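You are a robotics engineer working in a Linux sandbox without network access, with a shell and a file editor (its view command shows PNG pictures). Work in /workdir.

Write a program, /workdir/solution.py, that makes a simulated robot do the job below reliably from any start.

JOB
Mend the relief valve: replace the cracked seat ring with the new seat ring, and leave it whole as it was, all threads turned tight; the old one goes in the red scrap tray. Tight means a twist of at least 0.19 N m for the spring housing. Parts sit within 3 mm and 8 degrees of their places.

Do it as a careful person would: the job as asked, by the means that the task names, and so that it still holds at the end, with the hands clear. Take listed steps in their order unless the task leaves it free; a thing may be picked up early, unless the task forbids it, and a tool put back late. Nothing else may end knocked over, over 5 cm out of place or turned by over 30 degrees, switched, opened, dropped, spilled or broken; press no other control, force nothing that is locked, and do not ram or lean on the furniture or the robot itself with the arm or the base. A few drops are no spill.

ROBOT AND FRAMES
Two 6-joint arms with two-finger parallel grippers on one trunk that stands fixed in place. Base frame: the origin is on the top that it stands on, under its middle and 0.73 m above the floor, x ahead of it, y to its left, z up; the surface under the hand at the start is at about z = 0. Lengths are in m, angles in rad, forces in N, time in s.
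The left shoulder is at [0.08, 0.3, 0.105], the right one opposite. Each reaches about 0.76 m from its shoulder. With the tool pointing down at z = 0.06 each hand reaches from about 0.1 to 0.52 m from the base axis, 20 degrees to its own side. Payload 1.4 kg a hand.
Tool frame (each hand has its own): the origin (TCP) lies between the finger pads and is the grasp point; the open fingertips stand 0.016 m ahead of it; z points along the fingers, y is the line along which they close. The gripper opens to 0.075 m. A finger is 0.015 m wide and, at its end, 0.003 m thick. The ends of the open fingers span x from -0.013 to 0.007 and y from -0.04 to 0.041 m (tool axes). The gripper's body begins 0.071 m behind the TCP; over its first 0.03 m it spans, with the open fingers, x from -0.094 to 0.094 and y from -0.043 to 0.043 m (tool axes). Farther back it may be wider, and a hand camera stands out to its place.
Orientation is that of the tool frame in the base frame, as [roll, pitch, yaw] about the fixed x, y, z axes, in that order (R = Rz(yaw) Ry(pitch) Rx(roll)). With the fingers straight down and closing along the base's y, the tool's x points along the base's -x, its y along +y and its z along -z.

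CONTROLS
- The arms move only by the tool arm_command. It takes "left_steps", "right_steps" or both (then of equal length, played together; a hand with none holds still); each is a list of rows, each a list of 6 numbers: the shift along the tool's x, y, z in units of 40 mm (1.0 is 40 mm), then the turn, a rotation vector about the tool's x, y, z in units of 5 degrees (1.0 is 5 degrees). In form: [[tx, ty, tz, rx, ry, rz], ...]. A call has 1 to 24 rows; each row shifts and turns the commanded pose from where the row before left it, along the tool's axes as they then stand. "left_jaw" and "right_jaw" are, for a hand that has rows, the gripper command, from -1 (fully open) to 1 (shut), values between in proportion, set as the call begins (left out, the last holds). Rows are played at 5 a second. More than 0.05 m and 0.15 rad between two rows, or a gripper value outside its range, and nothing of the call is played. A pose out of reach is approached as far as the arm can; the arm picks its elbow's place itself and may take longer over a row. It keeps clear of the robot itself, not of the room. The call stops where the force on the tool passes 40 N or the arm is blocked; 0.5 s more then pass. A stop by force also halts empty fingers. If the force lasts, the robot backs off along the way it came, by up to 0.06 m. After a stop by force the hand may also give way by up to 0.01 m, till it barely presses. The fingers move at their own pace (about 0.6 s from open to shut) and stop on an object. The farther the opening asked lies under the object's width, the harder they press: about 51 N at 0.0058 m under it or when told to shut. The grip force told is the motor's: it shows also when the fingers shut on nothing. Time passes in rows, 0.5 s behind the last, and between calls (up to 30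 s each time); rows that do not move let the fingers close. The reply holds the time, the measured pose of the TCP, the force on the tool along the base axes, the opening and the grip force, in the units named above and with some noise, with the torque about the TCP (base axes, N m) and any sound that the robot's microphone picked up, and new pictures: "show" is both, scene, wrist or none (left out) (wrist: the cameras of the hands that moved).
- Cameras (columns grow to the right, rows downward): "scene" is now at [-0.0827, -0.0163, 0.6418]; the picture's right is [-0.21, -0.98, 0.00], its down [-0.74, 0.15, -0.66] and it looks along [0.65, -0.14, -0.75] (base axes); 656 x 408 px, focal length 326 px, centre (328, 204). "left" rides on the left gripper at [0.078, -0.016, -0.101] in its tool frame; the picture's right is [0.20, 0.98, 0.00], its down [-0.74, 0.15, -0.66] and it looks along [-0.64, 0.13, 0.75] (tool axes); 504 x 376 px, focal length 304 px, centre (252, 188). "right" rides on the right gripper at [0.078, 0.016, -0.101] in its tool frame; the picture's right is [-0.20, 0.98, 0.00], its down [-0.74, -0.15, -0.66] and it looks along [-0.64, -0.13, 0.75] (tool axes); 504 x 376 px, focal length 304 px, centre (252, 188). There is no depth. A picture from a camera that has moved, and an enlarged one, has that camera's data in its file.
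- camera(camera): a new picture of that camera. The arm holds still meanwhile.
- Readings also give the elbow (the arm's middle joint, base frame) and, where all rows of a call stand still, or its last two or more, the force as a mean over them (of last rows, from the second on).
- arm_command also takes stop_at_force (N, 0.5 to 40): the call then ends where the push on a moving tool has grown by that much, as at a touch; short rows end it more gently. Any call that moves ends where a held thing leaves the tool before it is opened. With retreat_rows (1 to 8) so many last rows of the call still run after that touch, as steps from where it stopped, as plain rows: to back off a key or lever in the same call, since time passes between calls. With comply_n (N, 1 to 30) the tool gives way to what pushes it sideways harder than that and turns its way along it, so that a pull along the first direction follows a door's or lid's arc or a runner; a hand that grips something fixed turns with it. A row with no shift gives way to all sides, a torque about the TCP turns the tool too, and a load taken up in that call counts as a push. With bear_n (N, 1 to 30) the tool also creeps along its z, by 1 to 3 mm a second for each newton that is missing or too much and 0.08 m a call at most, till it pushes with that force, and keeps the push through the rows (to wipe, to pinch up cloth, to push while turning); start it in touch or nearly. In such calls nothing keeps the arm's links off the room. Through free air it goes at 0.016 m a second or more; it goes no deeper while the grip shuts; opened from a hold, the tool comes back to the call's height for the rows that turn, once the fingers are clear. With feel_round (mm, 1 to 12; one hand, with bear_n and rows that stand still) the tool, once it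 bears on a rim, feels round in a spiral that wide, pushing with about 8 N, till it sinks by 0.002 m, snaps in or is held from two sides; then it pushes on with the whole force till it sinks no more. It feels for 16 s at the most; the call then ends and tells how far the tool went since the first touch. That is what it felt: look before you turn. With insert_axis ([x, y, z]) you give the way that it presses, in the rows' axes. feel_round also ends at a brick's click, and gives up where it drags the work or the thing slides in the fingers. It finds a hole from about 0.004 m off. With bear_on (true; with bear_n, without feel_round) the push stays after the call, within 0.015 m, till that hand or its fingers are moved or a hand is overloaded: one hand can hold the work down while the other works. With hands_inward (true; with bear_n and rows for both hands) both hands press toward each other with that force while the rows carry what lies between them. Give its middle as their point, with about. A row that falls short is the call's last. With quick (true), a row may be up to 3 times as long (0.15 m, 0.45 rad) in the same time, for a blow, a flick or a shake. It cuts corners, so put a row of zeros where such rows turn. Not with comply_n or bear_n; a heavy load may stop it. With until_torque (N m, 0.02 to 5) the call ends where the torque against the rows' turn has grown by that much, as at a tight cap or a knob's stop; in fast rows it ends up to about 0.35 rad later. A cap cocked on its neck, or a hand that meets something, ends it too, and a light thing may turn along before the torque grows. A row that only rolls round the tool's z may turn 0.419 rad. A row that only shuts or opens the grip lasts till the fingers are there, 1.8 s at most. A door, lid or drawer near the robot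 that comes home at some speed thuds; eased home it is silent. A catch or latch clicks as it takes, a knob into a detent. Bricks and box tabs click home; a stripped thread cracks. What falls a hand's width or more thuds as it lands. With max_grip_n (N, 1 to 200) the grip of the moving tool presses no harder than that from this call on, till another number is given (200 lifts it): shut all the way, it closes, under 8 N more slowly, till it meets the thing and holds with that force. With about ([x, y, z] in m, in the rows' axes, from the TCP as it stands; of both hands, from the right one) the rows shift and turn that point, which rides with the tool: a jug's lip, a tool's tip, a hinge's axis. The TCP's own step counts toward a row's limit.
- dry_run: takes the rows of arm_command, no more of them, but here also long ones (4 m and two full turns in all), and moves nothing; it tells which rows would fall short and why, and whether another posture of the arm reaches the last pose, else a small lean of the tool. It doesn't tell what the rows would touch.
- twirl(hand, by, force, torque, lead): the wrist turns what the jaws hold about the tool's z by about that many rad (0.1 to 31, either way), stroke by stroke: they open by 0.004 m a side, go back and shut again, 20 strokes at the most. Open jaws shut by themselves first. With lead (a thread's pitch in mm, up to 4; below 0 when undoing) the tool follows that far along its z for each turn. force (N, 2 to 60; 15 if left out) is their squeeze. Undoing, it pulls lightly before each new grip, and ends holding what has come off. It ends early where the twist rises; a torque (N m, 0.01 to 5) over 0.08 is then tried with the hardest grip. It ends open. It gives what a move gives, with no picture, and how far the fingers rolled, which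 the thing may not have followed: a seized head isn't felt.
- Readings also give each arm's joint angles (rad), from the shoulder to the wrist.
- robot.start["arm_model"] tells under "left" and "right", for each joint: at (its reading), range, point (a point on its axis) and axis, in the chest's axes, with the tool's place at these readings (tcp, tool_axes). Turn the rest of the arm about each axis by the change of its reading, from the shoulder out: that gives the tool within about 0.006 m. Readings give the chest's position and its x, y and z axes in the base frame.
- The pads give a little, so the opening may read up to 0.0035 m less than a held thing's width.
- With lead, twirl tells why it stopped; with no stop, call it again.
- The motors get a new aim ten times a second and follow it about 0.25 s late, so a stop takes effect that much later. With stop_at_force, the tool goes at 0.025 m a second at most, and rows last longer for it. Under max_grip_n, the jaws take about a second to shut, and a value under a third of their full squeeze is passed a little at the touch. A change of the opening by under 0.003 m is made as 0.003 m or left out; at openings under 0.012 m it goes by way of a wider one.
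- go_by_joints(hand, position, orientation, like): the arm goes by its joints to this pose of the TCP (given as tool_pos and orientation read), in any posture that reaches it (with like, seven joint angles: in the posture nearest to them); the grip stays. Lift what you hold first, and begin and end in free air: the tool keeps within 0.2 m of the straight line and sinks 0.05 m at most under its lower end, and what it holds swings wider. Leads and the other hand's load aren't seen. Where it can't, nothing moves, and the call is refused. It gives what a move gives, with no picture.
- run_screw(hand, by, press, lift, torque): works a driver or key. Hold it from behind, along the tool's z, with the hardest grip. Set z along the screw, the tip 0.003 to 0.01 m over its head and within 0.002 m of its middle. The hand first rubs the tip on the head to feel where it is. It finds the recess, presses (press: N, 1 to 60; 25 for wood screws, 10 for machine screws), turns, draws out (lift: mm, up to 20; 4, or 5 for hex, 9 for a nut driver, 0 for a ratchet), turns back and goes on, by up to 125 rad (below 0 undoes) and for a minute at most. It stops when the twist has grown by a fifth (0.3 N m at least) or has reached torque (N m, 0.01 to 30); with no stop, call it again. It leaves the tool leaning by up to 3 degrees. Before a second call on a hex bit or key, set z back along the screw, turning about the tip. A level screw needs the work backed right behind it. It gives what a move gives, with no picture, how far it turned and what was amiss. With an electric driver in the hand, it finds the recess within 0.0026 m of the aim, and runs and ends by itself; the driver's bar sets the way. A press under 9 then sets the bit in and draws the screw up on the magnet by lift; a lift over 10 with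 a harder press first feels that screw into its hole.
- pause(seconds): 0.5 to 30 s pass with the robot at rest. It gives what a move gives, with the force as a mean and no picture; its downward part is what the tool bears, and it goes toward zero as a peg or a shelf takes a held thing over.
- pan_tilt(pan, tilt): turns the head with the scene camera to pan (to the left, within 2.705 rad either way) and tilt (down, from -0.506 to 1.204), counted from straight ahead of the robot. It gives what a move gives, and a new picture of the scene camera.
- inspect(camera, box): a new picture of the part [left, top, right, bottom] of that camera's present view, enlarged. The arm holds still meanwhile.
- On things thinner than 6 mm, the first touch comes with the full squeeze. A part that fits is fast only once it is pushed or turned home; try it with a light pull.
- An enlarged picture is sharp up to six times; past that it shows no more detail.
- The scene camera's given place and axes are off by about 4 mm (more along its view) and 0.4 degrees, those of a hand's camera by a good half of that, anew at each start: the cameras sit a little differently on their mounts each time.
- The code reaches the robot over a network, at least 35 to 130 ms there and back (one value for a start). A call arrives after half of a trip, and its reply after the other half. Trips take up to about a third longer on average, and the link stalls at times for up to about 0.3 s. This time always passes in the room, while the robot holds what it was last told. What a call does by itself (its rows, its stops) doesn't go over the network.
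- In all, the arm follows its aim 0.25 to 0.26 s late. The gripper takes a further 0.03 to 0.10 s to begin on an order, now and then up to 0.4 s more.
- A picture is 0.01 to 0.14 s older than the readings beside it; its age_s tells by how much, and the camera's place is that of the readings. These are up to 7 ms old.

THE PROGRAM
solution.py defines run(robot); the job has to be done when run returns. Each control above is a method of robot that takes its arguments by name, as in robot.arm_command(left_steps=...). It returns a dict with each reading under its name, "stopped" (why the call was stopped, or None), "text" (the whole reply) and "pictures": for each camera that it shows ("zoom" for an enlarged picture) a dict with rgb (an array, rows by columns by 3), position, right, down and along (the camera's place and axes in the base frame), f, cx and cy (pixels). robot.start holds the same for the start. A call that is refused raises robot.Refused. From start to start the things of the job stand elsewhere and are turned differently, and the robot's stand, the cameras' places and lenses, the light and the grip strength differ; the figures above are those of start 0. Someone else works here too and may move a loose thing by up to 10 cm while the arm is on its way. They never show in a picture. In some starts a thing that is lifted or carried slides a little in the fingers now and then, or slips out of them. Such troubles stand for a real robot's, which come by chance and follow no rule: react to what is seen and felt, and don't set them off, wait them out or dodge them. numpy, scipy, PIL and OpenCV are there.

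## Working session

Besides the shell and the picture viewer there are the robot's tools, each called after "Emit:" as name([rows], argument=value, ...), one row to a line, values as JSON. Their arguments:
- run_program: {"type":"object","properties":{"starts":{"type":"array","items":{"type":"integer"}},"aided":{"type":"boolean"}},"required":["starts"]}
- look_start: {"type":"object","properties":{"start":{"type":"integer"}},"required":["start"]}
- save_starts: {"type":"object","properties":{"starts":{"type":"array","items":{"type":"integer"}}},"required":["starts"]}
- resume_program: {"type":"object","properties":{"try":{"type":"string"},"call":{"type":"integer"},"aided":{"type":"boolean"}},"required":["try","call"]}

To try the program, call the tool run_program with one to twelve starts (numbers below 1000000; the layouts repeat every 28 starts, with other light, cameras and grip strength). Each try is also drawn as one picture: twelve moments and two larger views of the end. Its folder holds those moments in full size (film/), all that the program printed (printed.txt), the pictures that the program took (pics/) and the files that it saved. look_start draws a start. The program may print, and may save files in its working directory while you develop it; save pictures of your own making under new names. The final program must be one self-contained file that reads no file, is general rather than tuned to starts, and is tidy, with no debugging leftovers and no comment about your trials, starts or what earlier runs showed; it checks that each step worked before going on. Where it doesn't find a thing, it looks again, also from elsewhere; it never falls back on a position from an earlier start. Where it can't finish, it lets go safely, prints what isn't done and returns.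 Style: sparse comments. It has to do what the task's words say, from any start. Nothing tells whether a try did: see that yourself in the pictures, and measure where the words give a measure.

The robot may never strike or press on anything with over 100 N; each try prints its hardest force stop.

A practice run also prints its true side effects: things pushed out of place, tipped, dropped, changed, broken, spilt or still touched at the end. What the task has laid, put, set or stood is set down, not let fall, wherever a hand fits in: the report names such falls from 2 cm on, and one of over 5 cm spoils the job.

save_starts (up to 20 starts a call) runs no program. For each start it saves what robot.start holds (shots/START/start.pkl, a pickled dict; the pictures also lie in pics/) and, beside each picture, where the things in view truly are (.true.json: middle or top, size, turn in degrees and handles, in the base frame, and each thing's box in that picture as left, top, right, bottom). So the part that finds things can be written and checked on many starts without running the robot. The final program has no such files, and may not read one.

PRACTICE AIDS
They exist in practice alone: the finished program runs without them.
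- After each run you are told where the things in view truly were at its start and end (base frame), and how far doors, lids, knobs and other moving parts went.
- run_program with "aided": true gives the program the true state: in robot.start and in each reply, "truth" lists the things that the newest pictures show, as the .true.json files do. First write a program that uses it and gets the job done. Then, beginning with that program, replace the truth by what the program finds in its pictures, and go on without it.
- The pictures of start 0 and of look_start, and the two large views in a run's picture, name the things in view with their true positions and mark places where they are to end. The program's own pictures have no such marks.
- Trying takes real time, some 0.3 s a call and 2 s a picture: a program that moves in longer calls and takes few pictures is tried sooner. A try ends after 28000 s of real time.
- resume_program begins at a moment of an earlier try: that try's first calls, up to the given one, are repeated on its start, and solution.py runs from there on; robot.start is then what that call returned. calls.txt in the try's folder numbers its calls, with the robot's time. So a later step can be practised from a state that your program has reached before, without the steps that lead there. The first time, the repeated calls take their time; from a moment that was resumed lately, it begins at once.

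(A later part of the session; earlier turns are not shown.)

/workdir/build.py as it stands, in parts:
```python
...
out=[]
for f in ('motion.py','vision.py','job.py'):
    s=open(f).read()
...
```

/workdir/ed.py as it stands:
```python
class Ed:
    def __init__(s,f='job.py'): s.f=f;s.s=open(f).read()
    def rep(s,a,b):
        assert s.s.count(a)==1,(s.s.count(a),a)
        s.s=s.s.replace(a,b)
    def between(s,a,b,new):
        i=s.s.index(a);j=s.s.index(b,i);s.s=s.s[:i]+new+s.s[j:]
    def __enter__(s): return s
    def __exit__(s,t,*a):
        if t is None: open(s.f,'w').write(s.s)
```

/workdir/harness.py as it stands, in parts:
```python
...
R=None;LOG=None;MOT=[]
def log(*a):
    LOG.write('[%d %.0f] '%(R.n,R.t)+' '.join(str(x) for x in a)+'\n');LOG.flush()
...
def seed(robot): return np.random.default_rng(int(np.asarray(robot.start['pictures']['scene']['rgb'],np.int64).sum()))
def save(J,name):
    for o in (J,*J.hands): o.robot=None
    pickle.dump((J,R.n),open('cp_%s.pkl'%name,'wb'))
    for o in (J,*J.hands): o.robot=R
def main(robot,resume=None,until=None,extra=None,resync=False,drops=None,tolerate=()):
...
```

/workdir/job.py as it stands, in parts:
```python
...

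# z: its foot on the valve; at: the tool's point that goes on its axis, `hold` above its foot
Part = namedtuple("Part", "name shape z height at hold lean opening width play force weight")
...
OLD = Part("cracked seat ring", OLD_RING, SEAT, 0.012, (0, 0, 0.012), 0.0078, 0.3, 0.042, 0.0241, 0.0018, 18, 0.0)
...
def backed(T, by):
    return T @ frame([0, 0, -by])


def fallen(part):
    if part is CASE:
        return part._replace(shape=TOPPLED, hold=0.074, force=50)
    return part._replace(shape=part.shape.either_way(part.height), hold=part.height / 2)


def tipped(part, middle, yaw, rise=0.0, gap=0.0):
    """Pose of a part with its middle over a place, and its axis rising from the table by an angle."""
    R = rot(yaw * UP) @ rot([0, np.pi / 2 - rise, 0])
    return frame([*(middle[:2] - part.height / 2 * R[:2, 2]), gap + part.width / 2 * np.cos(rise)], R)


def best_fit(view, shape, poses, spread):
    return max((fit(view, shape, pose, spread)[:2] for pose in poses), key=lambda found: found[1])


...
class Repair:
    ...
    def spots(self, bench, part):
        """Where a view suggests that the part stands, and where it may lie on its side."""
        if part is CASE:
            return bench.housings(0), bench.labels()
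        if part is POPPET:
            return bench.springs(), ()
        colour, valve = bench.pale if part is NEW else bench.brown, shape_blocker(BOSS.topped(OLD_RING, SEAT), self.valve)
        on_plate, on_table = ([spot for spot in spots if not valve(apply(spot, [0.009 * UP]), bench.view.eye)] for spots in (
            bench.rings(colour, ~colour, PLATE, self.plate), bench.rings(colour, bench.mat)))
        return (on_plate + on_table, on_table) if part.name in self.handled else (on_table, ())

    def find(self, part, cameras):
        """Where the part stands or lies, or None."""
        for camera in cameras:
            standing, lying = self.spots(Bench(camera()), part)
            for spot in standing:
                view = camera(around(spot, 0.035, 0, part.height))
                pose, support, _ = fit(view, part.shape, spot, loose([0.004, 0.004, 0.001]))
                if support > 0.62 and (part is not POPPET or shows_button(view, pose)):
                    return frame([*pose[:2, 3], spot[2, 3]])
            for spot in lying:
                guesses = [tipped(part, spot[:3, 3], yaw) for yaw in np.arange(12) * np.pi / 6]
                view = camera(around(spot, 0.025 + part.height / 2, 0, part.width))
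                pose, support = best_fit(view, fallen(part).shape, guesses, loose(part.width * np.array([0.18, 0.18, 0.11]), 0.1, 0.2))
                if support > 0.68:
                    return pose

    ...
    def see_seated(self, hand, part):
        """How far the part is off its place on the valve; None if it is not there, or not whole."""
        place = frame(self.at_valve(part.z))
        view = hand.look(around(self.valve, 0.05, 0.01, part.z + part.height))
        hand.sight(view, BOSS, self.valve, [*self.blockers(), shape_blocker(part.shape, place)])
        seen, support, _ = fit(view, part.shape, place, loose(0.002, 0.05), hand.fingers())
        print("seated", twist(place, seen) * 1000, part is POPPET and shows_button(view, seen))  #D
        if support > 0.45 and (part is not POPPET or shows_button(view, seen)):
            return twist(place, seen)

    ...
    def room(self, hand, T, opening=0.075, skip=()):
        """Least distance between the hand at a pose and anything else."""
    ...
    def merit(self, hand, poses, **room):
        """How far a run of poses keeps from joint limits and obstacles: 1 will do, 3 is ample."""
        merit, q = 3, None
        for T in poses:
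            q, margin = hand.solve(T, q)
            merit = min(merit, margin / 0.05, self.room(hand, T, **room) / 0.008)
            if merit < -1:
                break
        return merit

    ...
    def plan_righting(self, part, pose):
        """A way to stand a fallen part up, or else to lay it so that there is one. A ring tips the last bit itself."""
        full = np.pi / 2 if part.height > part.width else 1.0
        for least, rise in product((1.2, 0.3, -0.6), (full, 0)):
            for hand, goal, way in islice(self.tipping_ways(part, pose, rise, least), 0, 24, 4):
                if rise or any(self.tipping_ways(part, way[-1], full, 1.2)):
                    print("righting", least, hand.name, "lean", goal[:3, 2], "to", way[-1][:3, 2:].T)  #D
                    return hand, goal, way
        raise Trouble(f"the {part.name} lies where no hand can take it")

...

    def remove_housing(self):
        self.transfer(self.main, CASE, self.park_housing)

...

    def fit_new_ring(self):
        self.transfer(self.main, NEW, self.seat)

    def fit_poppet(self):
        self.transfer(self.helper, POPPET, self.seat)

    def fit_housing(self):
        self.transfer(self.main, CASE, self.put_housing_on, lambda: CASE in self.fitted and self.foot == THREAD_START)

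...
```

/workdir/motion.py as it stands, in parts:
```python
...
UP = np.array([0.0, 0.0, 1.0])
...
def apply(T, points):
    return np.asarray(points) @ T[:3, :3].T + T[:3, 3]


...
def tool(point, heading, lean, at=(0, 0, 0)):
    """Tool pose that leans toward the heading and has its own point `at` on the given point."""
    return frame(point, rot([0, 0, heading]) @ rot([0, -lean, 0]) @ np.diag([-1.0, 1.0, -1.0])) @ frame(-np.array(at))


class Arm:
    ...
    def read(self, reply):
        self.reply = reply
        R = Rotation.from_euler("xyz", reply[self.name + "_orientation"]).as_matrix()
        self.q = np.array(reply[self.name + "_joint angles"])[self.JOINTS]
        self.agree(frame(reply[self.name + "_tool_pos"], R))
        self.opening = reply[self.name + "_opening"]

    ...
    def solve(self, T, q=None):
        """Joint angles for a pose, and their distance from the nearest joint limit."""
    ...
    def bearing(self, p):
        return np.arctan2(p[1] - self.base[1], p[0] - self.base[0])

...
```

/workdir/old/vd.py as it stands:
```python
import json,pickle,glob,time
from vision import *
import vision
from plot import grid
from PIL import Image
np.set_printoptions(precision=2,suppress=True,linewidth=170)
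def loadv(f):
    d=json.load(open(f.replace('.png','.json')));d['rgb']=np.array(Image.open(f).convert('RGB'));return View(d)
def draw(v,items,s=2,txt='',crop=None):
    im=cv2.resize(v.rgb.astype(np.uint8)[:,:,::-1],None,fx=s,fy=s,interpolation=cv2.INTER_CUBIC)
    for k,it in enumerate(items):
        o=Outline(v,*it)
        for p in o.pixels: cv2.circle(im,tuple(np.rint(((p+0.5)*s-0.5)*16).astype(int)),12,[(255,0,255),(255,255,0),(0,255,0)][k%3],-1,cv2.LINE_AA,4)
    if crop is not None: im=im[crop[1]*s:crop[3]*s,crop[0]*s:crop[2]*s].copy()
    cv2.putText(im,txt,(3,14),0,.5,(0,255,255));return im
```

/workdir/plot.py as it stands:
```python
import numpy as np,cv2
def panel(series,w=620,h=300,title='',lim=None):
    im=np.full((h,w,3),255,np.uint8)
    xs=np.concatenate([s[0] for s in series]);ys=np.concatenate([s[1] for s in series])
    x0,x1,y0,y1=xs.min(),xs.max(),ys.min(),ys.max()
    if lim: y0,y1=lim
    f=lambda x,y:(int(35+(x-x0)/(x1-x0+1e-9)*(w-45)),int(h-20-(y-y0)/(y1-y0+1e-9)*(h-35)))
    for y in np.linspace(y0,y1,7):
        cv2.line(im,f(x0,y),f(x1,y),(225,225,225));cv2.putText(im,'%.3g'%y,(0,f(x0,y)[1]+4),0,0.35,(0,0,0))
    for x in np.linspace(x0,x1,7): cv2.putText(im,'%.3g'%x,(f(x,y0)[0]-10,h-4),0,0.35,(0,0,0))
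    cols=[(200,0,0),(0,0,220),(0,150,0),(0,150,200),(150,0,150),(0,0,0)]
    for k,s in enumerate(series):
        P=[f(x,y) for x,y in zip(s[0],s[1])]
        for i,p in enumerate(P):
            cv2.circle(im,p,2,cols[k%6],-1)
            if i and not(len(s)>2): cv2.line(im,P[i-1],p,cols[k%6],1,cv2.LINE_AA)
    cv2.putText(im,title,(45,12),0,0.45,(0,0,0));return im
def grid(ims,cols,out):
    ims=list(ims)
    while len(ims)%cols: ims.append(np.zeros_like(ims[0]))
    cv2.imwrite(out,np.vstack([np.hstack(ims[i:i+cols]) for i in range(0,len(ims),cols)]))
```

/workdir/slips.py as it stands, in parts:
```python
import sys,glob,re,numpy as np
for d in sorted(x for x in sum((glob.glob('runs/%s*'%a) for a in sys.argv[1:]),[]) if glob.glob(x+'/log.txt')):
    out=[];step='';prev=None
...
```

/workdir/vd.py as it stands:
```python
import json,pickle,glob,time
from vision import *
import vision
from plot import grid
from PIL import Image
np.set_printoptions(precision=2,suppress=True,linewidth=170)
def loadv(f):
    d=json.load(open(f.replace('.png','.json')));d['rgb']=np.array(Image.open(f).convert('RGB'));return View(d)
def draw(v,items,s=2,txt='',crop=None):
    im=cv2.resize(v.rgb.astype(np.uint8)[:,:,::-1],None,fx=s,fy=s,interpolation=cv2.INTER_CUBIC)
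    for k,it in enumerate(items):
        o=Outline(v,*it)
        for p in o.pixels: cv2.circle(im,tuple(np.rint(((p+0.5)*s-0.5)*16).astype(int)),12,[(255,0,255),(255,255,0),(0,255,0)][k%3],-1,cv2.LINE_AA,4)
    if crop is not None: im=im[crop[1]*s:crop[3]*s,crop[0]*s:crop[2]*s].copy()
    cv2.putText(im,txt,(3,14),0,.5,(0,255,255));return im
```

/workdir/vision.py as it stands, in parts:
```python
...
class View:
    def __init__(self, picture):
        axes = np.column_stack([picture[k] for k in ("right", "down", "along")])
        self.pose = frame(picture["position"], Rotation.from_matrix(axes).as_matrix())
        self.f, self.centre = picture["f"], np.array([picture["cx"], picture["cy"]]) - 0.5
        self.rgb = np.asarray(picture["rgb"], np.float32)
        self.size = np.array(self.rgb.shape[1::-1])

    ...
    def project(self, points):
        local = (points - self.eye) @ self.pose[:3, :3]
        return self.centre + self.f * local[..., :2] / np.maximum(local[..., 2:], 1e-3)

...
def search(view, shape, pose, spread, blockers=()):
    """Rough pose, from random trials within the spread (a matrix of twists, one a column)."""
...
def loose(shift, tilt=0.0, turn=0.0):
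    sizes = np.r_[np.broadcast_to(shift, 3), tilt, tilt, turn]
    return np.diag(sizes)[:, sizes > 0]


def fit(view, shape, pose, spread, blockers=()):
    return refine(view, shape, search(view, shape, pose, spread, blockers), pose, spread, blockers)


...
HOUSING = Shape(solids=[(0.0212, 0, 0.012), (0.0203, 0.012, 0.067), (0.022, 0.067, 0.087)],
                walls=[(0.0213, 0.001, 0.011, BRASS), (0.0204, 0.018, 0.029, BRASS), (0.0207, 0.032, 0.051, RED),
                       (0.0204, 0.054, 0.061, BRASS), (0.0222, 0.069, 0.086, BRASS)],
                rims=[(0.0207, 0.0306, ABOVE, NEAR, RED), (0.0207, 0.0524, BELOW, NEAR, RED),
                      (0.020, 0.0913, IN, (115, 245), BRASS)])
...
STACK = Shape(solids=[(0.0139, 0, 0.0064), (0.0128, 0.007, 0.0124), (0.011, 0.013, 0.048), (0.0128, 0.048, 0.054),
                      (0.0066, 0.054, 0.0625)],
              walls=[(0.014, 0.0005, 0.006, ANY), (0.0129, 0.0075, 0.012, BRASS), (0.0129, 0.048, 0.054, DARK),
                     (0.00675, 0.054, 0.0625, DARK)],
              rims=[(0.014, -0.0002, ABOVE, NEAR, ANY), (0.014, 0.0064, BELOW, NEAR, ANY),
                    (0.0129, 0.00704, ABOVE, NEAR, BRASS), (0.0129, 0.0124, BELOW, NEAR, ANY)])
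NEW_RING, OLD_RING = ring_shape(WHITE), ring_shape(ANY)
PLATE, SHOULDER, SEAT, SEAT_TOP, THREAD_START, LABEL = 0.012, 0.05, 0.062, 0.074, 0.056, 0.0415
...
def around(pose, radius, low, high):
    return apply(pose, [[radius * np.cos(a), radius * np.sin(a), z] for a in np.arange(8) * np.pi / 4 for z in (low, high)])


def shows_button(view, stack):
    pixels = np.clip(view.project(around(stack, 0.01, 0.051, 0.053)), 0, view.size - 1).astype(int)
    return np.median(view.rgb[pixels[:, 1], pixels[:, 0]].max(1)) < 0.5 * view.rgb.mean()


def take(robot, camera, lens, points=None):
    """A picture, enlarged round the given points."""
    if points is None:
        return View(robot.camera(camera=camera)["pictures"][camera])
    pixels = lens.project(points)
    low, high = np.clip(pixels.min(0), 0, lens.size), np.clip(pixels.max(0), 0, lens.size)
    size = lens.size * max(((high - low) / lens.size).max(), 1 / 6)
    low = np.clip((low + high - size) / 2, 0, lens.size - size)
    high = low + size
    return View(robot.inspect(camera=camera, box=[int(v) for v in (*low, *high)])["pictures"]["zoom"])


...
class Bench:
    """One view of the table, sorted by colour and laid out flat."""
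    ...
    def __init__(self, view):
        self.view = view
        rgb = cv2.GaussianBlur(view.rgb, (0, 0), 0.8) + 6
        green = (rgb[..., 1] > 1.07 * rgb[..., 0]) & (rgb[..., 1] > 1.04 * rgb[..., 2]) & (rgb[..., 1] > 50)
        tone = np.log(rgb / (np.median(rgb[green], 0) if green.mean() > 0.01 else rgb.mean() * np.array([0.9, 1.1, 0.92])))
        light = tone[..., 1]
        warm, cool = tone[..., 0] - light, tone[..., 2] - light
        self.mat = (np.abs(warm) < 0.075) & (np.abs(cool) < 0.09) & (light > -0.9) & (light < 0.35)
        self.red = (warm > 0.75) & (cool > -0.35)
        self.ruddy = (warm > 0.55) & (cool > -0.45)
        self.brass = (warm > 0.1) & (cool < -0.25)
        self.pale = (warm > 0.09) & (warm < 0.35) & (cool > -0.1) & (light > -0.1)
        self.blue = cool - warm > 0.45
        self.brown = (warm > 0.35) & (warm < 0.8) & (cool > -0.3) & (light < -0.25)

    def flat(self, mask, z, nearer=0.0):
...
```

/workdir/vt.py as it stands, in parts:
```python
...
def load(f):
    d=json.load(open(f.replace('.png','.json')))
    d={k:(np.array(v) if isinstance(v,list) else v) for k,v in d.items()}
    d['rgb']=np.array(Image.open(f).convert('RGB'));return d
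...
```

View /workdir/tmp/m.png

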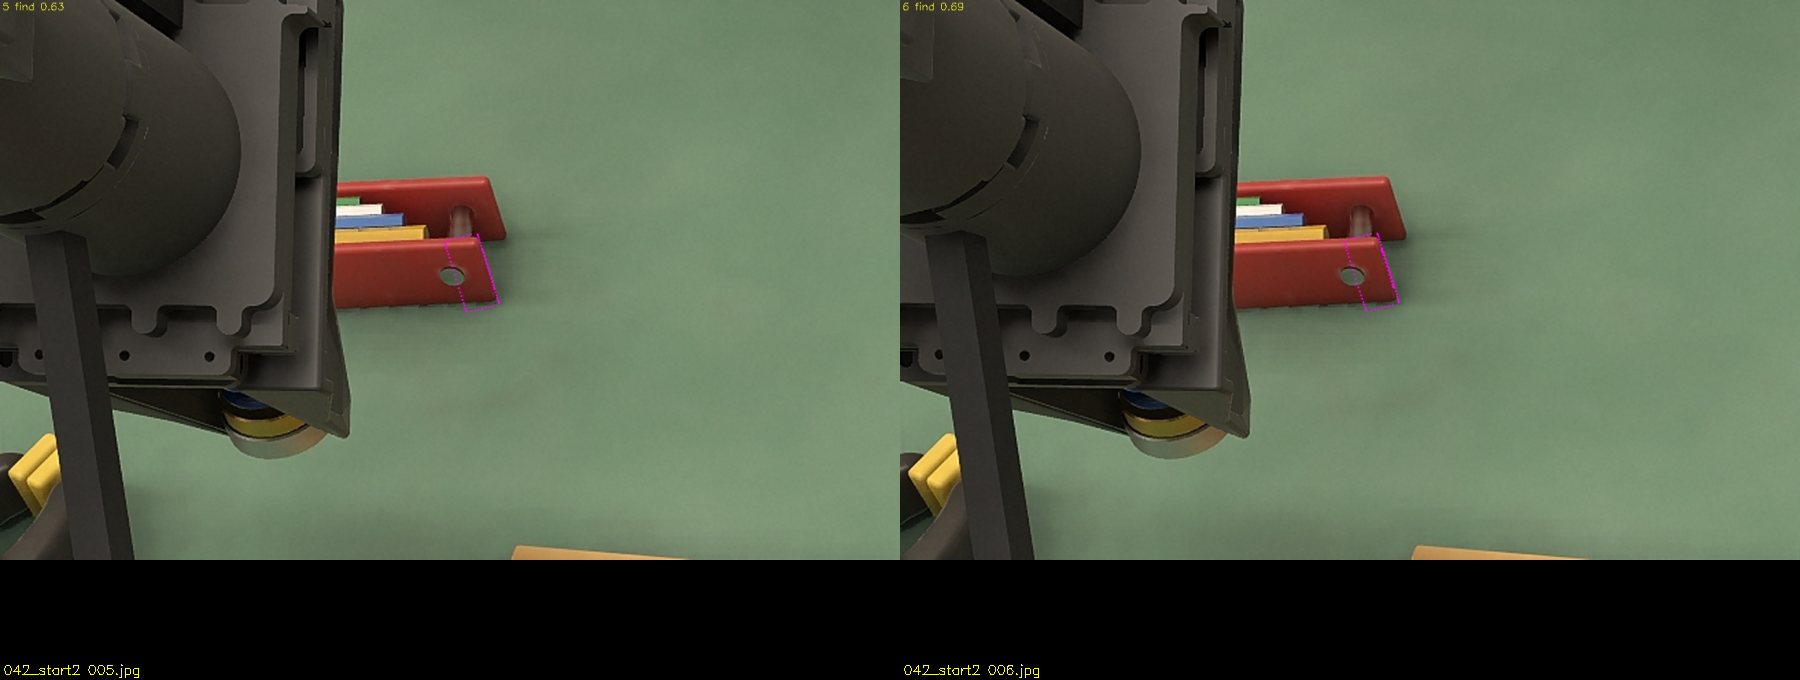

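Emit:
resume_program(try="041_start2", call=191)

```text
start 2: the program ran to its end; ended at 315 s after 29 calls; force stops 0; side effects: rf seat old was dropped, not set down; picture: runs/043_start2/film.png
truly, at the start (base frame, m): new seat ring middle [0.237, -0.038, 0.006], turned -57.0 degrees; spring housing middle [0.33, -0.02, 0.097], turned -90.0 degrees; scrap top [0.356, -0.222, 0.004], turned -104.0 degrees; red scrap tray middle [0.356, -0.222, 0.018], turned -104.0 degrees; small parts board middle [0.34, 0.2, 0.015], turned -90.0 degrees; hex key set middle [0.54, 0.4, 0.014], turned -80.0 degrees; spring clamp middle [0.369, 0.5, 0.012], turned -20.0 degrees; ear defenders middle [0.42, -0.51, 0.041], turned -78.0 degrees; relief valve leaflet middle [0.592, -0.131, 0.133], turned -91.0 degrees; air silencer middle [0.35, 0.705, 0.044], turned -90.0 degrees; wheel valve middle [0.261, 0.713, 0.045], turned -98.0 degrees
truly, at the end (base frame, m): new seat ring middle [0.237, -0.038, 0.006], turned -57.0 degrees; valve poppet middle [0.143, -0.112, 0.032], turned -115.0 degrees; spring plate middle [0.143, -0.112, 0.017], turned -116.0 degrees; valve spring middle [0.143, -0.112, 0.036], turned -116.0 degrees; spring button middle [0.143, -0.112, 0.059], turned -116.0 degrees; spring housing middle [0.156, 0.05, 0.047], turned 18.0 degrees; cracked seat ring middle [0.443, -0.209, 0.013], turned -55.0 degrees; scrap top [0.356, -0.222, 0.004], turned -104.0 degrees; red scrap tray middle [0.356, -0.222, 0.018], turned -104.0 degrees; small parts board middle [0.34, 0.2, 0.015], turned -90.0 degrees; ear defenders middle [0.42, -0.51, 0.041], turned -78.0 degrees; spring clamp middle [0.369, 0.5, 0.012], turned -20.0 degrees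; hex key set middle [0.54, 0.4, 0.014], turned -80.0 degrees; relief valve leaflet middle [0.592, -0.131, 0.133], turned -91.0 degrees
motion.Trouble: the cracked seat ring lies where no hand can take it
```

```bash
cd /workdir && cat > t_b.py <<'E'
from vd import *
from job import *
ims=[]
J,_=pickle.load(open('runs/041_start2/cp_scrap_old_ring.pkl','rb'))
J.handled={OLD.name};J.plate=(np.abs((Bench.PLACES-J.valve[:2,3])@J.valve[:2,:2])<[0.045,0.06]).all(-1)
fs=sorted(glob.glob('runs/041_start2/pics/*.png'))
b=None
for f in fs:
    n=int(f.split('/')[-1][:3])
    if n<165 or n>256: continue
    v=loadv(f)
    if 'zoom' not in f: b=Bench(v);spots=list(J.spots(b,OLD)[1]);continue
    if b is None or not spots: continue
    spot=min(spots,key=lambda s:norm(v.project(s[:3,3]+[0,0,0.006])-v.size/2))
    if norm(v.project(spot[:3,3])-v.size/2)>60: continue
    part=OLD
    up=fit(v,part.shape,spot,loose([0.004,0.004,0.001]))[1]
    out=[fit(v,fallen(part).shape,tipped(part,spot[:3,3],yaw),loose(part.width*np.array([0.18,0.18,0.11]),0.1,0.2)) for yaw in np.arange(12)*np.pi/6]
    best=max(out,key=lambda o:o[1])
    bz=Bench(v);p=np.clip(v.project(around(best[0],0.01,0.003,0.009)),0,v.size-1).astype(int)
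    print(n,(spot[:2,3]*1e3).round(),'up %.2f'%up,np.sort([o[1] for o in out])[::-1][:3],apply(best[0],[0,0,0.006])*1e3,best[0][:3,2],'brown %.2f'%bz.brown[p[:,1],p[:,0]].mean())
    if abs(spot[1,3]+0.21)<0.02: ims.append(cv2.resize(draw(v,[(fallen(part).shape,best[0])]),(492,306)))
grid(ims[:6],3,'tmp/m.png')
E
python t_b.py
```

```text
190 [540. 350.] up 0.40 [0.66 0.59 0.49] [542.32 351.07  11.87] [ 0.45 -0.89 -0.01] brown 0.19
191 [ 452. -212.] up 0.43 [0.81 0.8  0.69] [ 445.81 -214.78   10.73] [-0.83 -0.55  0.01] brown 0.81
192 [154.  48.] up 0.31 [0.6  0.56 0.55] [158.2   41.01  12.52] [0.63 0.78 0.03] brown 0.00
193 [ 302. -266.] up 0.33 [0.56 0.52 0.52] [ 299.93 -262.6    10.8 ] [0.56 0.83 0.  ] brown 0.12
197 [ 432. -226.] up 0.26 [0.45 0.39 0.38] [ 431.71 -227.47   13.77] [0.95 0.25 0.19] brown 0.56
198 [542. 300.] up 0.33 [0.73 0.67 0.52] [545.99 300.06  12.28] [ 0.75 -0.66 -0.04] brown 0.00
199 [542. 300.] up 0.29 [0.72 0.6  0.52] [545.46 299.43  12.09] [ 0.75 -0.66 -0.03] brown 0.00
202 [ 438. -218.] up 0.27 [0.73 0.73 0.72] [ 438.63 -216.04    5.99] [ 0.84  0.55 -0.05] brown 0.94
208 [538. 350.] up 0.34 [0.73 0.67 0.6 ] [541.94 349.99  11.58] [ 0.49 -0.87 -0.02] brown 0.12
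209 [ 456. -212.] up 0.35 [0.82 0.81 0.55] [ 447.17 -216.13    9.76] [-0.84 -0.54  0.01] brown 0.81
210 [152.  32.] up 0.30 [0.58 0.52 0.49] [160.64  39.01  14.34] [-0.51 -0.86  0.07] brown 0.06
211 [570. 354.] up 0.31 [0.76 0.75 0.75] [571.7  354.5   12.38] [ 0.5  -0.87  0.01] brown 0.00
214 [ 454. -214.] up 0.33 [0.72 0.71 0.62] [ 447.88 -215.2     9.98] [-0.84 -0.54  0.  ] brown 0.75
215 [536. 352.] up 0.42 [0.52 0.51 0.49] [539.47 350.62  12.33] [ 0.56 -0.82 -0.13] brown 0.06
216 [148.  38.] up 0.29 [0.61 0.61 0.59] [156.41  45.55  12.77] [-0.98 -0.18 -0.06] brown 0.00
217 [ 326. -166.] up 0.31 [0.52 0.47 0.47] [ 323.31 -171.77   11.87] [-0.44 -0.9   0.01] brown 0.06
```

View /workdir/tmp/m.png

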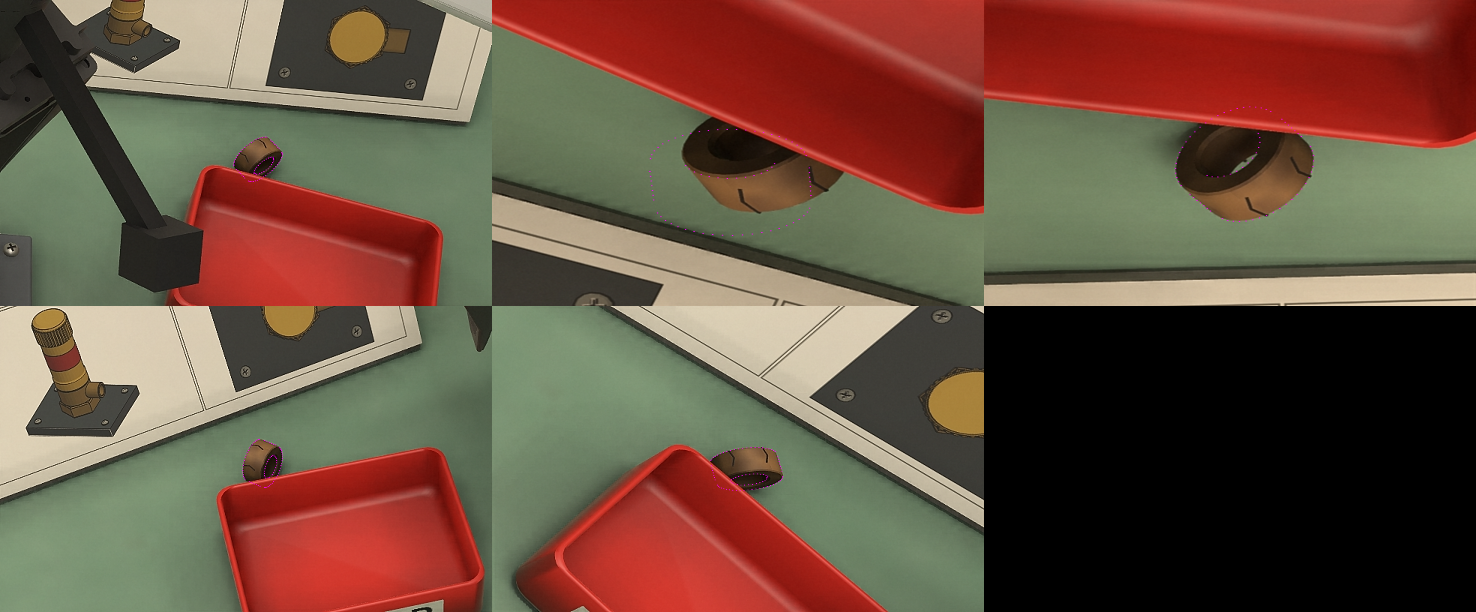

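```bash
cd /workdir && python - <<'E'
from ed import Ed
with Ed('vision.py') as e:
    e.between("def shows_button","def take(robot","")
    e.rep('''        self.blue = cool - warm > 0.45
''','''        self.blue = cool - warm > 0.45
        self.black = (rgb.max(-1) < 0.5 * rgb.mean()) & ~self.blue
''')
with Ed('job.py') as e:
    e.between("# z: its foot","PITCH =",'''# z: its foot on the valve; colour: shows `patch` above its foot; at: the tool's point that goes `hold` above its foot
Part = namedtuple("Part", "name shape z height colour patch at hold lean opening width play force weight")
CASE = Part("spring housing", HOUSING, THREAD_START, 0.093, "brass", 0.07,
            (-0.002, 0, 0), 0.08, 0.45, 0.075, 0.044, 0.0025, 35, 3.0)
POPPET = Part("poppet and spring", STACK, SEAT_TOP, 0.063, "black", 0.052,
              (-0.002, 0, 0.0056), 0.0042, 0.6, 0.05, 0.027, 0.0012, 18, 1.0)
OLD = Part("cracked seat ring", OLD_RING, SEAT, 0.012, "brown", 0.009,
           (0, 0, 0.012), 0.0078, 0.3, 0.042, 0.0241, 0.0018, 18, 0.0)
NEW = OLD._replace(name="new seat ring", shape=NEW_RING, colour="pale")
''')
    e.rep('''def best_fit(''','''def coloured(view, part, pose):
    """Whether the part's colour shows where it should; for the poppet, that of the button on top of its spring."""
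    pixels = np.clip(view.project(around(pose, 0.01, part.patch - 0.002, part.patch + 0.002)), 0, view.size - 1).astype(int)
    return getattr(Bench(view), part.colour)[pixels[:, 1], pixels[:, 0]].mean() > 0.3


def best_fit(''')
    e.rep("if support > 0.62 and (part is not POPPET or shows_button(view, pose)):","if support > 0.62 and coloured(view, part, pose):")
    e.rep("                if support > 0.68:\n","                if support > 0.68 and coloured(view, part, pose):\n")
    e.rep("part is POPPET and shows_button(view, seen))  #D","coloured(view, part, seen))  #D")
    e.rep("(part is not POPPET or shows_button(view, seen)):","coloured(view, part, seen):")
    e.rep("colour, valve = bench.pale if part is NEW else bench.brown, shape_blocker","colour, valve = getattr(bench, part.colour), shape_blocker")
E
cat > t_b.py <<'E'
from vd import *
from job import *
import re,collections
res=collections.defaultdict(list)
for d in sorted(glob.glob('runs/03[468]*')+glob.glob('runs/04[01]*')):
    s=open(d+'/log.txt',errors='ignore').read();step=''
    zs=[(f,json.load(open(f))) for f in glob.glob(d+'/pics/*zoom.json')]
    for l in s.split('\n'):
        if '] == ' in l: step=l.split('== ')[1]
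        m=re.search(r'fit(\d+) (seat|find) sup (\S+)',l)
        if not m or float(m[3])<0.62: continue
        part={'prepare':NEW,'fit_new_ring':NEW,'fit_poppet':POPPET,'fit_housing':CASE,'remove_housing':CASE,'scrap_old_ring':OLD}.get(step)
        (vp,),_,_,seen,_=pickle.load(open(d+'/ov/%s.pkl'%m[1],'rb'))
        c=[(norm(np.array(j['position'])-vp[0][:3,3]),f) for f,j in zs if abs(j['f']-vp[1])<0.01 and abs(j['cx']-0.5-vp[2][0])<0.01 and abs(j['cy']-0.5-vp[2][1])<0.01]
        if not c or part is None: continue
        best=[]
        for _,f in c:
            v=loadv(f.replace('.json','.png'));v.pose=vp[0]
            p=np.clip(v.project(around(seen,0.01,part.patch-0.002,part.patch+0.002)),0,v.size-1).astype(int)
            best.append(getattr(Bench(v),part.colour)[p[:,1],p[:,0]].mean())
        res[part.name,m[2],'scene' if vp[0][2,3]>0.5 else 'hand'].append((round(float(max(best)),2),d[5:],m[1]))
for k,v in res.items(): print(k,len(v),sorted(v)[:4],np.median([x[0] for x in v]))
E
python t_b.py
```

```text
('new seat ring', 'find', 'scene') 95 [(0.81, '041_start12', '042'), (0.88, '036_start12', '029'), (0.88, '041_start0', '038'), (0.88, '041_start12', '048')] 1.0
('new seat ring', 'seat', 'hand') 33 [(0.81, '038_start2', '045'), (0.81, '041_start0', '090'), (0.81, '041_start10', '056'), (0.88, '036_start5', '044')] 0.94
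('poppet and spring', 'seat', 'hand') 25 [(0.56, '038_start88', '059'), (0.62, '036_start8', '082'), (0.69, '034_start0', '100'), (0.69, '034_start2', '061')] 0.69
('spring housing', 'find', 'hand') 7 [(0.69, '034_start2', '062'), (0.69, '036_start12', '058'), (0.75, '034_start0', '101'), (0.81, '036_start8', '083')] 0.81
('spring housing', 'find', 'scene') 18 [(0.5, '038_start2', '056'), (0.62, '038_start35', '060'), (0.69, '038_start0', '057'), (0.69, '038_start120', '053')] 0.845
('cracked seat ring', 'find', 'scene') 6 [(1.0, '041_start11', '032'), (1.0, '041_start11', '034'), (1.0, '041_start12', '035'), (1.0, '041_start12', '036')] 1.0
```

```bash
cd /workdir && sed -i 's/"brass", 0.07,/"brass", 0.06,/' job.py && python t_b.py | grep housing
```

```text
('spring housing', 'find', 'hand') 7 [(0.88, '036_start8', '083'), (0.94, '036_start11', '060'), (0.94, '036_start12', '058'), (1.0, '034_start0', '101')] 1.0
('spring housing', 'find', 'scene') 18 [(0.56, '038_start2', '056'), (0.56, '038_start35', '060'), (0.62, '036_start1', '065'), (0.62, '038_start118', '052')] 0.72
```

Emit:
resume_program(try="041_start2", call=191)

```text
start 2: the program crashed; ended at 283 s after 0 calls; force stops 0; side effects: rf poppet is still touched; rf seat old was dropped, not set down; picture: runs/044_start2/film.png
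truly, at the start (base frame, m): new seat ring middle [0.237, -0.038, 0.006], turned -57.0 degrees; spring housing middle [0.33, -0.02, 0.097], turned -90.0 degrees; scrap top [0.356, -0.222, 0.004], turned -104.0 degrees; red scrap tray middle [0.356, -0.222, 0.018], turned -104.0 degrees; small parts board middle [0.34, 0.2, 0.015], turned -90.0 degrees; hex key set middle [0.54, 0.4, 0.014], turned -80.0 degrees; spring clamp middle [0.369, 0.5, 0.012], turned -20.0 degrees; ear defenders middle [0.42, -0.51, 0.041], turned -78.0 degrees; relief valve leaflet middle [0.592, -0.131, 0.133], turned -91.0 degrees; air silencer middle [0.35, 0.705, 0.044], turned -90.0 degrees; wheel valve middle [0.261, 0.713, 0.045], turned -98.0 degrees
truly, at the end (base frame, m): new seat ring middle [0.237, -0.038, 0.006], turned -57.0 degrees; valve poppet middle [0.357, 0.322, 0.154], turned -32.0 degrees; spring plate middle [0.357, 0.322, 0.139], turned -32.0 degrees; valve spring middle [0.357, 0.322, 0.158], turned -32.0 degrees; spring button middle [0.358, 0.323, 0.182], turned -32.0 degrees; spring housing middle [0.156, 0.05, 0.047], turned 18.0 degrees; cracked seat ring middle [0.443, -0.209, 0.013], turned -55.0 degrees; scrap top [0.356, -0.222, 0.004], turned -104.0 degrees; red scrap tray middle [0.356, -0.222, 0.018], turned -104.0 degrees; small parts board middle [0.34, 0.2, 0.015], turned -90.0 degrees; ear defenders middle [0.42, -0.51, 0.041], turned -78.0 degrees; spring clamp middle [0.369, 0.5, 0.012], turned -20.0 degrees; hex key set middle [0.54, 0.4, 0.014], turned -80.0 degrees; relief valve leaflet middle [0.592, -0.131, 0.133], turned -91.0 degrees
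Traceback (most recent call last):
  File "solution.py", line 8, in run
    harness.main(robot,resume=('041_start2','scrap_old_ring'),until='',extra=extra)
    ~~~~~~~~~~~~^^^^^^^^^^^^^^^^^^^^^^^^^^^^^^^^^^^^^^^^^^^^^^^^^^^^^^^^^^^^^^^^^^^
  File "/workdir/harness.py", line 82, in main
    d,name=resume;J,R.n=pickle.load(open('/workdir/runs/%s/cp_%s.pkl'%(d,name),'rb'))
                        ~~~~~~~~~~~^^^^^^^^^^^^^^^^^^^^^^^^^^^^^^^^^^^^^^^^^^^^^^^^^^
TypeError: Part.__new__() missing 2 required positional arguments: 'force' and 'weight'
```

```bash
cd /workdir && python - <<'E'
from ed import Ed
with Ed('harness.py') as e:
    e.rep("J,R.n=pickle.load(open('/workdir/runs/%s/cp_%s.pkl'%(d,name),'rb'))","J,R.n=load(d,name)")
    e.rep("def save(J,name):","""class OldPart(tuple):
    def __new__(c,*a): return tuple.__new__(c,a)
    name=property(lambda s:s[0])
class U(pickle.Unpickler):
    def find_class(s,m,n): return OldPart if n=='Part' else super().find_class(m,n)
def load(d,name):
    J,n=U(open('/workdir/runs/%s/cp_%s.pkl'%(d,name),'rb')).load()
    if not hasattr(J,'handled'):
        J.handled={job.CASE.name,job.OLD.name};J.plate=(np.abs((vision.Bench.PLACES-J.valve[:2,3])@J.valve[:2,:2])<[0.045,0.06]).all(-1)
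    return J,n
def save(J,name):""")
E
python -c "
import harness;J,n=harness.load('041_start2','scrap_old_ring');print(n,[p.name for p in J.fitted],J.helper.part.name)"
```

```text
191 [] poppet and spring
```

Emit:
resume_program(try="041_start2", call=191)

```text
start 2: the program ran to its end; ended at 315 s after 29 calls; force stops 0; side effects: rf seat old was dropped, not set down; picture: runs/045_start2/film.png
truly, at the start (base frame, m): new seat ring middle [0.237, -0.038, 0.006], turned -57.0 degrees; spring housing middle [0.33, -0.02, 0.097], turned -90.0 degrees; scrap top [0.356, -0.222, 0.004], turned -104.0 degrees; red scrap tray middle [0.356, -0.222, 0.018], turned -104.0 degrees; small parts board middle [0.34, 0.2, 0.015], turned -90.0 degrees; hex key set middle [0.54, 0.4, 0.014], turned -80.0 degrees; spring clamp middle [0.369, 0.5, 0.012], turned -20.0 degrees; ear defenders middle [0.42, -0.51, 0.041], turned -78.0 degrees; relief valve leaflet middle [0.592, -0.131, 0.133], turned -91.0 degrees; air silencer middle [0.35, 0.705, 0.044], turned -90.0 degrees; wheel valve middle [0.261, 0.713, 0.045], turned -98.0 degrees
truly, at the end (base frame, m): new seat ring middle [0.237, -0.038, 0.006], turned -57.0 degrees; valve poppet middle [0.144, -0.114, 0.032], turned -115.0 degrees; spring plate middle [0.144, -0.115, 0.017], turned -115.0 degrees; valve spring middle [0.143, -0.115, 0.036], turned -115.0 degrees; spring button middle [0.144, -0.115, 0.059], turned -115.0 degrees; spring housing middle [0.156, 0.05, 0.047], turned 18.0 degrees; cracked seat ring middle [0.443, -0.209, 0.013], turned -55.0 degrees; scrap top [0.356, -0.222, 0.004], turned -104.0 degrees; red scrap tray middle [0.356, -0.222, 0.018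], turned -104.0 degrees; small parts board middle [0.34, 0.2, 0.015], turned -90.0 degrees; ear defenders middle [0.42, -0.51, 0.041], turned -78.0 degrees; spring clamp middle [0.369, 0.5, 0.012], turned -20.0 degrees; hex key set middle [0.54, 0.4, 0.014], turned -80.0 degrees; relief valve leaflet middle [0.592, -0.131, 0.133], turned -91.0 degrees
motion.Trouble: the cracked seat ring lies where no hand can take it
```

```bash
cd /workdir && grep -av "^  \|offsets" runs/045_start2/log.txt | cut -c1-150 | head -14; cat > t_b.py <<'E'
from vd import *
from job import *
import harness,re
J,_=harness.load('045_start2','failed');J.helper.part=POPPET;J.fitted=[]
n=re.findall(r'fit(\d+) find sup',open('runs/045_start2/log.txt').read())
c=[pickle.load(open('runs/045_start2/ov/%s.pkl'%k,'rb'))[3] for k in n[-3:]]
for pose in c[-1:]:
    part=fallen(OLD);middle,yaw=apply(pose,part.height/2*UP),np.arctan2(pose[1,2],pose[0,2]);flat=tipped(part,middle,yaw);h=J.main
    print(middle,yaw,h.bearing(middle))
    for slant in (0.68,0.5,0.25,0,-0.35):
      for side in (1,-1):
        goal=pose@inv(flat)@tool(apply(flat,part.hold*UP),yaw+np.pi*(side>0),side*slant,part.at)
        print(slant,side,[(round(h.solve(T)[1],2),round(J.room(h,T,part.opening)*1e3,1)) for T in (goal,backed(goal,.035),backed(goal,.07))])
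E
python t_b.py | sed 's/np.float64//g'
```

```text
[196 286]   fit001 find sup 0.40 [11.8  8.2  1.   0.   0.   0. ]
[197 286]   fit002 find sup 0.39 [5.2 4.8 0.1 0.  0.  0. ]
[198 286]   fit003 find sup 0.40 [7.5 8.8 0.8 0.  0.  0. ]
[199 286]   fit004 find sup 0.42 [6.6 5.2 0.1 0.  0.  0. ]
[200 286]   fit005 find sup 0.64 [  7.   -2.2   1.9  15.3   6.1 475.4]
[200 286]   fit006 find sup 0.69 [  3.2  -2.7   0.5  11.4   4.7 473.2]
[201 286]   fit007 find sup 0.76 [-0.4  5.2 -0.7 -8.7 13.6 63.6]
[201 286]   fit008 find sup 0.76 [  -2.     7.1   -1.3  -13.9   16.  -450.4]
[201 286]   fit009 find sup 0.75 [-0.8  5.9 -0.9 -7.7 11.9 61.5]
[203 290] Traceback (most recent call last):
motion.Trouble: the cracked seat ring lies where no hand can take it

[203 290] == give_up
[206 293] choose [ 0.14 -0.11  0.  ] swing 0.00 lean 0.61 merit 2.0
[ 0.45 -0.21  0.01] -2.5564852895961154 0.2186256811051679
0.68 1 [((0.92), (-15.1)), ((0.9), (-4.0)), ((0.91), (23.1))]
0.68 -1 [((-0.66), (-16.0)), ((-0.62), (-4.0)), ((-0.58), (23.1))]
0.5 1 [((1.04), (-10.5)), ((0.93), (-0.9)), ((0.81), (30.0))]
0.5 -1 [((-0.66), (-16.0)), ((-0.63), (-0.9)), ((-0.6), (30.0))]
0.25 1 [((0.68), (-9.6)), ((0.57), (2.2)), ((0.45), (12.5))]
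0.25 -1 [((-0.67), (-17.0)), ((-0.66), (-11.0)), ((-0.65), (-2.2))]
0 1 [((0.31), (-28.0)), ((0.18), (-28.0)), ((0.03), (-28.0))]
0 -1 [((-0.71), (-25.0)), ((-0.71), (-25.0)), ((-0.71), (-25.0))]
-0.35 1 [(-1.0, (-39.0)), (-1.0, (-31.0)), (-1.0, (-39.0))]
-0.35 -1 [((-0.79), (-39.0)), ((-0.8), (-31.0)), ((-0.81), (-39.0))]
```

```bash
cd /workdir && sed -i 's/product((1.2, 0.3, -0.6), (full, 0))/product((1.2, 0.3, -0.6, -1.6), (full, 0))/; s/            if merit < -1:/            if merit < -1.6:/' job.py && grep -n "1\.6" job.py
```

```text
213:            if merit < -1.6:
221:            for swing in np.linspace(-1.6, 1.6, 17):
413:        for least, rise in product((1.2, 0.3, -0.6, -1.6), (full, 0)):
```

Emit:
resume_program(try="041_start2", call=191)

```text
start 2: the program ran to its end; ended at 403 s after 137 calls; force stops 0; side effects: rf poppet is still touched; picture: runs/046_start2/film.png
truly, at the start (base frame, m): new seat ring middle [0.237, -0.038, 0.006], turned -57.0 degrees; spring housing middle [0.33, -0.02, 0.097], turned -90.0 degrees; scrap top [0.356, -0.222, 0.004], turned -104.0 degrees; red scrap tray middle [0.356, -0.222, 0.018], turned -104.0 degrees; small parts board middle [0.34, 0.2, 0.015], turned -90.0 degrees; hex key set middle [0.54, 0.4, 0.014], turned -80.0 degrees; spring clamp middle [0.369, 0.5, 0.012], turned -20.0 degrees; ear defenders middle [0.42, -0.51, 0.041], turned -78.0 degrees; relief valve leaflet middle [0.592, -0.131, 0.133], turned -91.0 degrees; air silencer middle [0.35, 0.705, 0.044], turned -90.0 degrees; wheel valve middle [0.261, 0.713, 0.045], turned -98.0 degrees
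truly, at the end (base frame, m): new seat ring middle [0.237, -0.038, 0.006], turned -57.0 degrees; valve poppet middle [0.356, 0.323, 0.154], turned -32.0 degrees; spring plate middle [0.356, 0.322, 0.139], turned -32.0 degrees; valve spring middle [0.356, 0.322, 0.158], turned -32.0 degrees; spring button middle [0.357, 0.323, 0.182], turned -32.0 degrees; spring housing middle [0.156, 0.05, 0.047], turned 18.0 degrees; cracked seat ring middle [0.356, -0.221, 0.01], turned 163.0 degrees; scrap top [0.356, -0.222, 0.004], turned -104.0 degrees; red scrap tray middle [0.356, -0.222, 0.018], turned -104.0 degrees; small parts board middle [0.34, 0.2, 0.015], turned -90.0 degrees; ear defenders middle [0.42, -0.51, 0.041], turned -78.0 degrees; spring clamp middle [0.369, 0.5, 0.012], turned -20.0 degrees; hex key set middle [0.54, 0.4, 0.014], turned -80.0 degrees; relief valve leaflet middle [0.592, -0.131, 0.133], turned -91.0 degrees
```

```bash
cd /workdir && grep -av "^  \|offsets\|find sup 0.[0-6]\|held \[" runs/046_start2/log.txt | cut -c1-150 | head -50
```

```text
[201 286]   fit006 find sup 0.76 [-0.4  5.2 -0.7 -8.6 13.4 63.6]
[201 286]   fit007 find sup 0.76 [  -2.     7.1   -1.4  -13.8   15.7 -450.4]
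[201 286]   fit008 find sup 0.75 [-0.8  5.9 -0.9 -7.7 12.  61.5]
[203 290] righting -1.6 right lean [ 0.27  0.18 -0.94] to [[-0.49 -0.87  0.  ]
 [ 0.32 -0.37  0.01]]
[206 294]   fit009 close_in sup 0.89 [-0.   1.2 -0.7 -3.6  5.5  8.2]
[208 296]   fit010 close_in sup 0.87 [ 0.1  0.5 -0.1  0.6 -0.9  5.1]
[210 297]   fit011 close_in sup 0.77 [-0.5  0.4  0.6  1.8 -2.6  0.1]
[216 304]   fit012 see_held sup 0.73 [ 0.2 -0.  -0.2  0.1 -0.1 -1.3]
[218 305]   fit013 see_held sup 0.97 [-0.6 -0.3  0.2  1.6 -2.5 -2.6]
[218 305] lift risen 15.0 slid [ 0.23  0.15 -0.18  1.44 -3.6   0.99] op 23.8
[220 306]   fit014 see_held sup 0.92 [-0.4  0.1  0.1 -3.5  5.4 -1.5]
[222 308]   fit015 see_held sup 0.94 [-0.6 -0.1  0.6  0.7 -3.1 -1.9]
[224 309]   fit016 see_held sup 0.92 [ 0.1 -0.1  0.4 -0.4 -4.1 -0.9]
[226 311]   fit017 see_held sup 0.89 [ 0.1 -0.4  0.3 -0.5 -1.1 -0.7]
[228 312]   fit018 see_held sup 0.92 [ 0.1 -0.6  0.8  0.2  0.3 -1.2]
[230 314]   fit019 see_held sup 0.97 [ 0.1 -0.9  0.5 -3.4 -1.7 -1.7]
[232 315]   fit020 see_held sup 0.95 [ 0.1 -1.5  0.4 -0.8 -0.1 -1.1]
[234 317]   fit021 see_held sup 0.97 [-0.3 -1.3  0.6 -3.1  0.6  0.1]
[236 318]   fit022 see_held sup 0.94 [-0.8 -1.8  0.5  1.  -0.6  0.3]
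[238 320]   fit023 see_held sup 0.97 [-0.3 -1.4  0.8 -5.5  3.1 -0.4]
[240 321]   fit024 see_held sup 0.92 [-0.3 -1.4  0.6 -3.9  2.2  0.1]
[253 332]   fit030 find sup 0.91 [  0.8   6.5  -1.   19.4 -10.8  26.4]
[253 332]   fit031 find sup 0.91 [  -1.7    6.8   -1.7   20.8   -7.8 -489.5]
[253 332]   fit032 find sup 0.71 [ -3.4   8.6  -3.  -32.4  29.1 427.2]
[253 332]   fit033 find sup 0.95 [  0.8   6.4  -1.1  20.8 -11.6  29.5]
[253 332]   fit034 find sup 0.95 [   3.3    6.    -0.5   22.1   -8.2 -488.9]
[255 336] righting 1.2 right lean [ 0.31  0.57 -0.76] to [[-0.26 -0.48  0.84]
 [ 0.32 -0.38  0.01]]
[258 340]   fit035 close_in sup 0.97 [ -0.9   1.    0.2 -25.4  14.4 -23.2]
[260 342]   fit036 close_in sup 0.83 [ 1.2 -0.4 -0.1 -2.7  1.5 -0.4]
[262 344]   fit037 close_in sup 0.85 [ 0.3  0.1 -0.1 -0.3  0.2  0.1]
[268 350]   fit038 see_held sup 0.88 [-1.  -0.   0.4 -2.6  1.5 -4.2]
[270 351]   fit039 see_held sup 0.79 [-0.9  0.3  0.1 -1.3  0.8 -3. ]
[270 351] lift risen 12.5 slid [-0.14 -0.04  0.22  3.42  0.78  0.43] op 23.8
[272 353]   fit040 see_held sup 0.82 [-1.1 -0.3  0.4 -5.   2.8 -3.9]
[274 354]   fit041 see_held sup 0.75 [-0.6  0.1  0.4  0.8 -0.8 -3. ]
[276 355]   fit042 see_held sup 0.84 [-0.9  0.   0.1  1.8 -1.7 -2.6]
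[278 356]   fit043 see_held sup 0.84 [-0.8  0.3  0.2  2.7 -2.3 -1.9]
[280 357]   fit044 see_held sup 0.84 [-0.9  0.1  0.1 -1.5 -0.3 -1.8]
[282 358]   fit045 see_held sup 0.91 [-0.7  0.4  0.  -2.3 -0.  -1.7]
[284 359]   fit046 see_held sup 0.91 [-0.7  0.3  0.1  1.  -2.4 -1.8]
[286 360]   fit047 see_held sup 0.92 [-0.4  0.1  0.2  0.9 -1.7 -0.9]
[288 362]   fit048 see_held sup 0.92 [-0.8  0.5 -0.2  1.9 -3.2 -1.2]
[290 363]   fit049 see_held sup 0.88 [-0.7  0.3 -0.1  0.9 -1.7 -0.7]
[292 364]   fit050 see_held sup 0.89 [-0.4  0.3 -0.9  0.1  0.4  0.2]
[301 374]   fit051 find sup 0.97 [ 0.7 -0.6  0.2  0.   0.   0. ]
[303 377] choose [ 0.31 -0.38  0.  ] swing 0.00 lean 0.30 merit 3.0
[306 379]   fit052 close_in sup 0.97 [ 3.4 -2.3 -0.3  0.   0.   0. ]
[308 381]   fit053 close_in sup 0.91 [-0.  -0.5 -0.4  0.   0.   0. ]
```

```bash
cd /workdir && cat > solution.py <<'E'
import sys; sys.path.insert(0,'/workdir')
import harness
def run(robot):
    g=harness.seed(robot);a,b=g.uniform(0.025,0.04),g.uniform(0.035,0.05)
    if g.random()<0.5:
        harness.main(robot,until='remove_poppet',drops=[['remove_poppet','poppet and spring',g.uniform(0.016,0.05)]+[1]*int(g.random()<0.5)])
    else:
        harness.main(robot,until='fit_new_ring',tolerate=['scrap_old_ring'],drops=[['scrap_old_ring','cracked seat ring',lambda d,z:d>a],['fit_new_ring','new seat ring',lambda d,z:d<b]])
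E
cat > ends.py <<'E'
import sys,glob,re
for d in sorted(glob.glob('runs/%s*'%sys.argv[1])):
    s=open(d+'/log.txt',errors='ignore').read()
    L=[re.sub(r'\s+',' ',l)[:80] for l in s.split('\n') if re.search(r'DROP|slipped|TOLER|Trouble:|Error|does not|beside|SOUND|righting|False|down 0\.0|lift risen (-|[0-3]\.)|merit (-|0)|final foot',l) and not l.startswith(' ')]
    print('##',d[9:],'; '.join(L))
E
```

```text
(no output)
```

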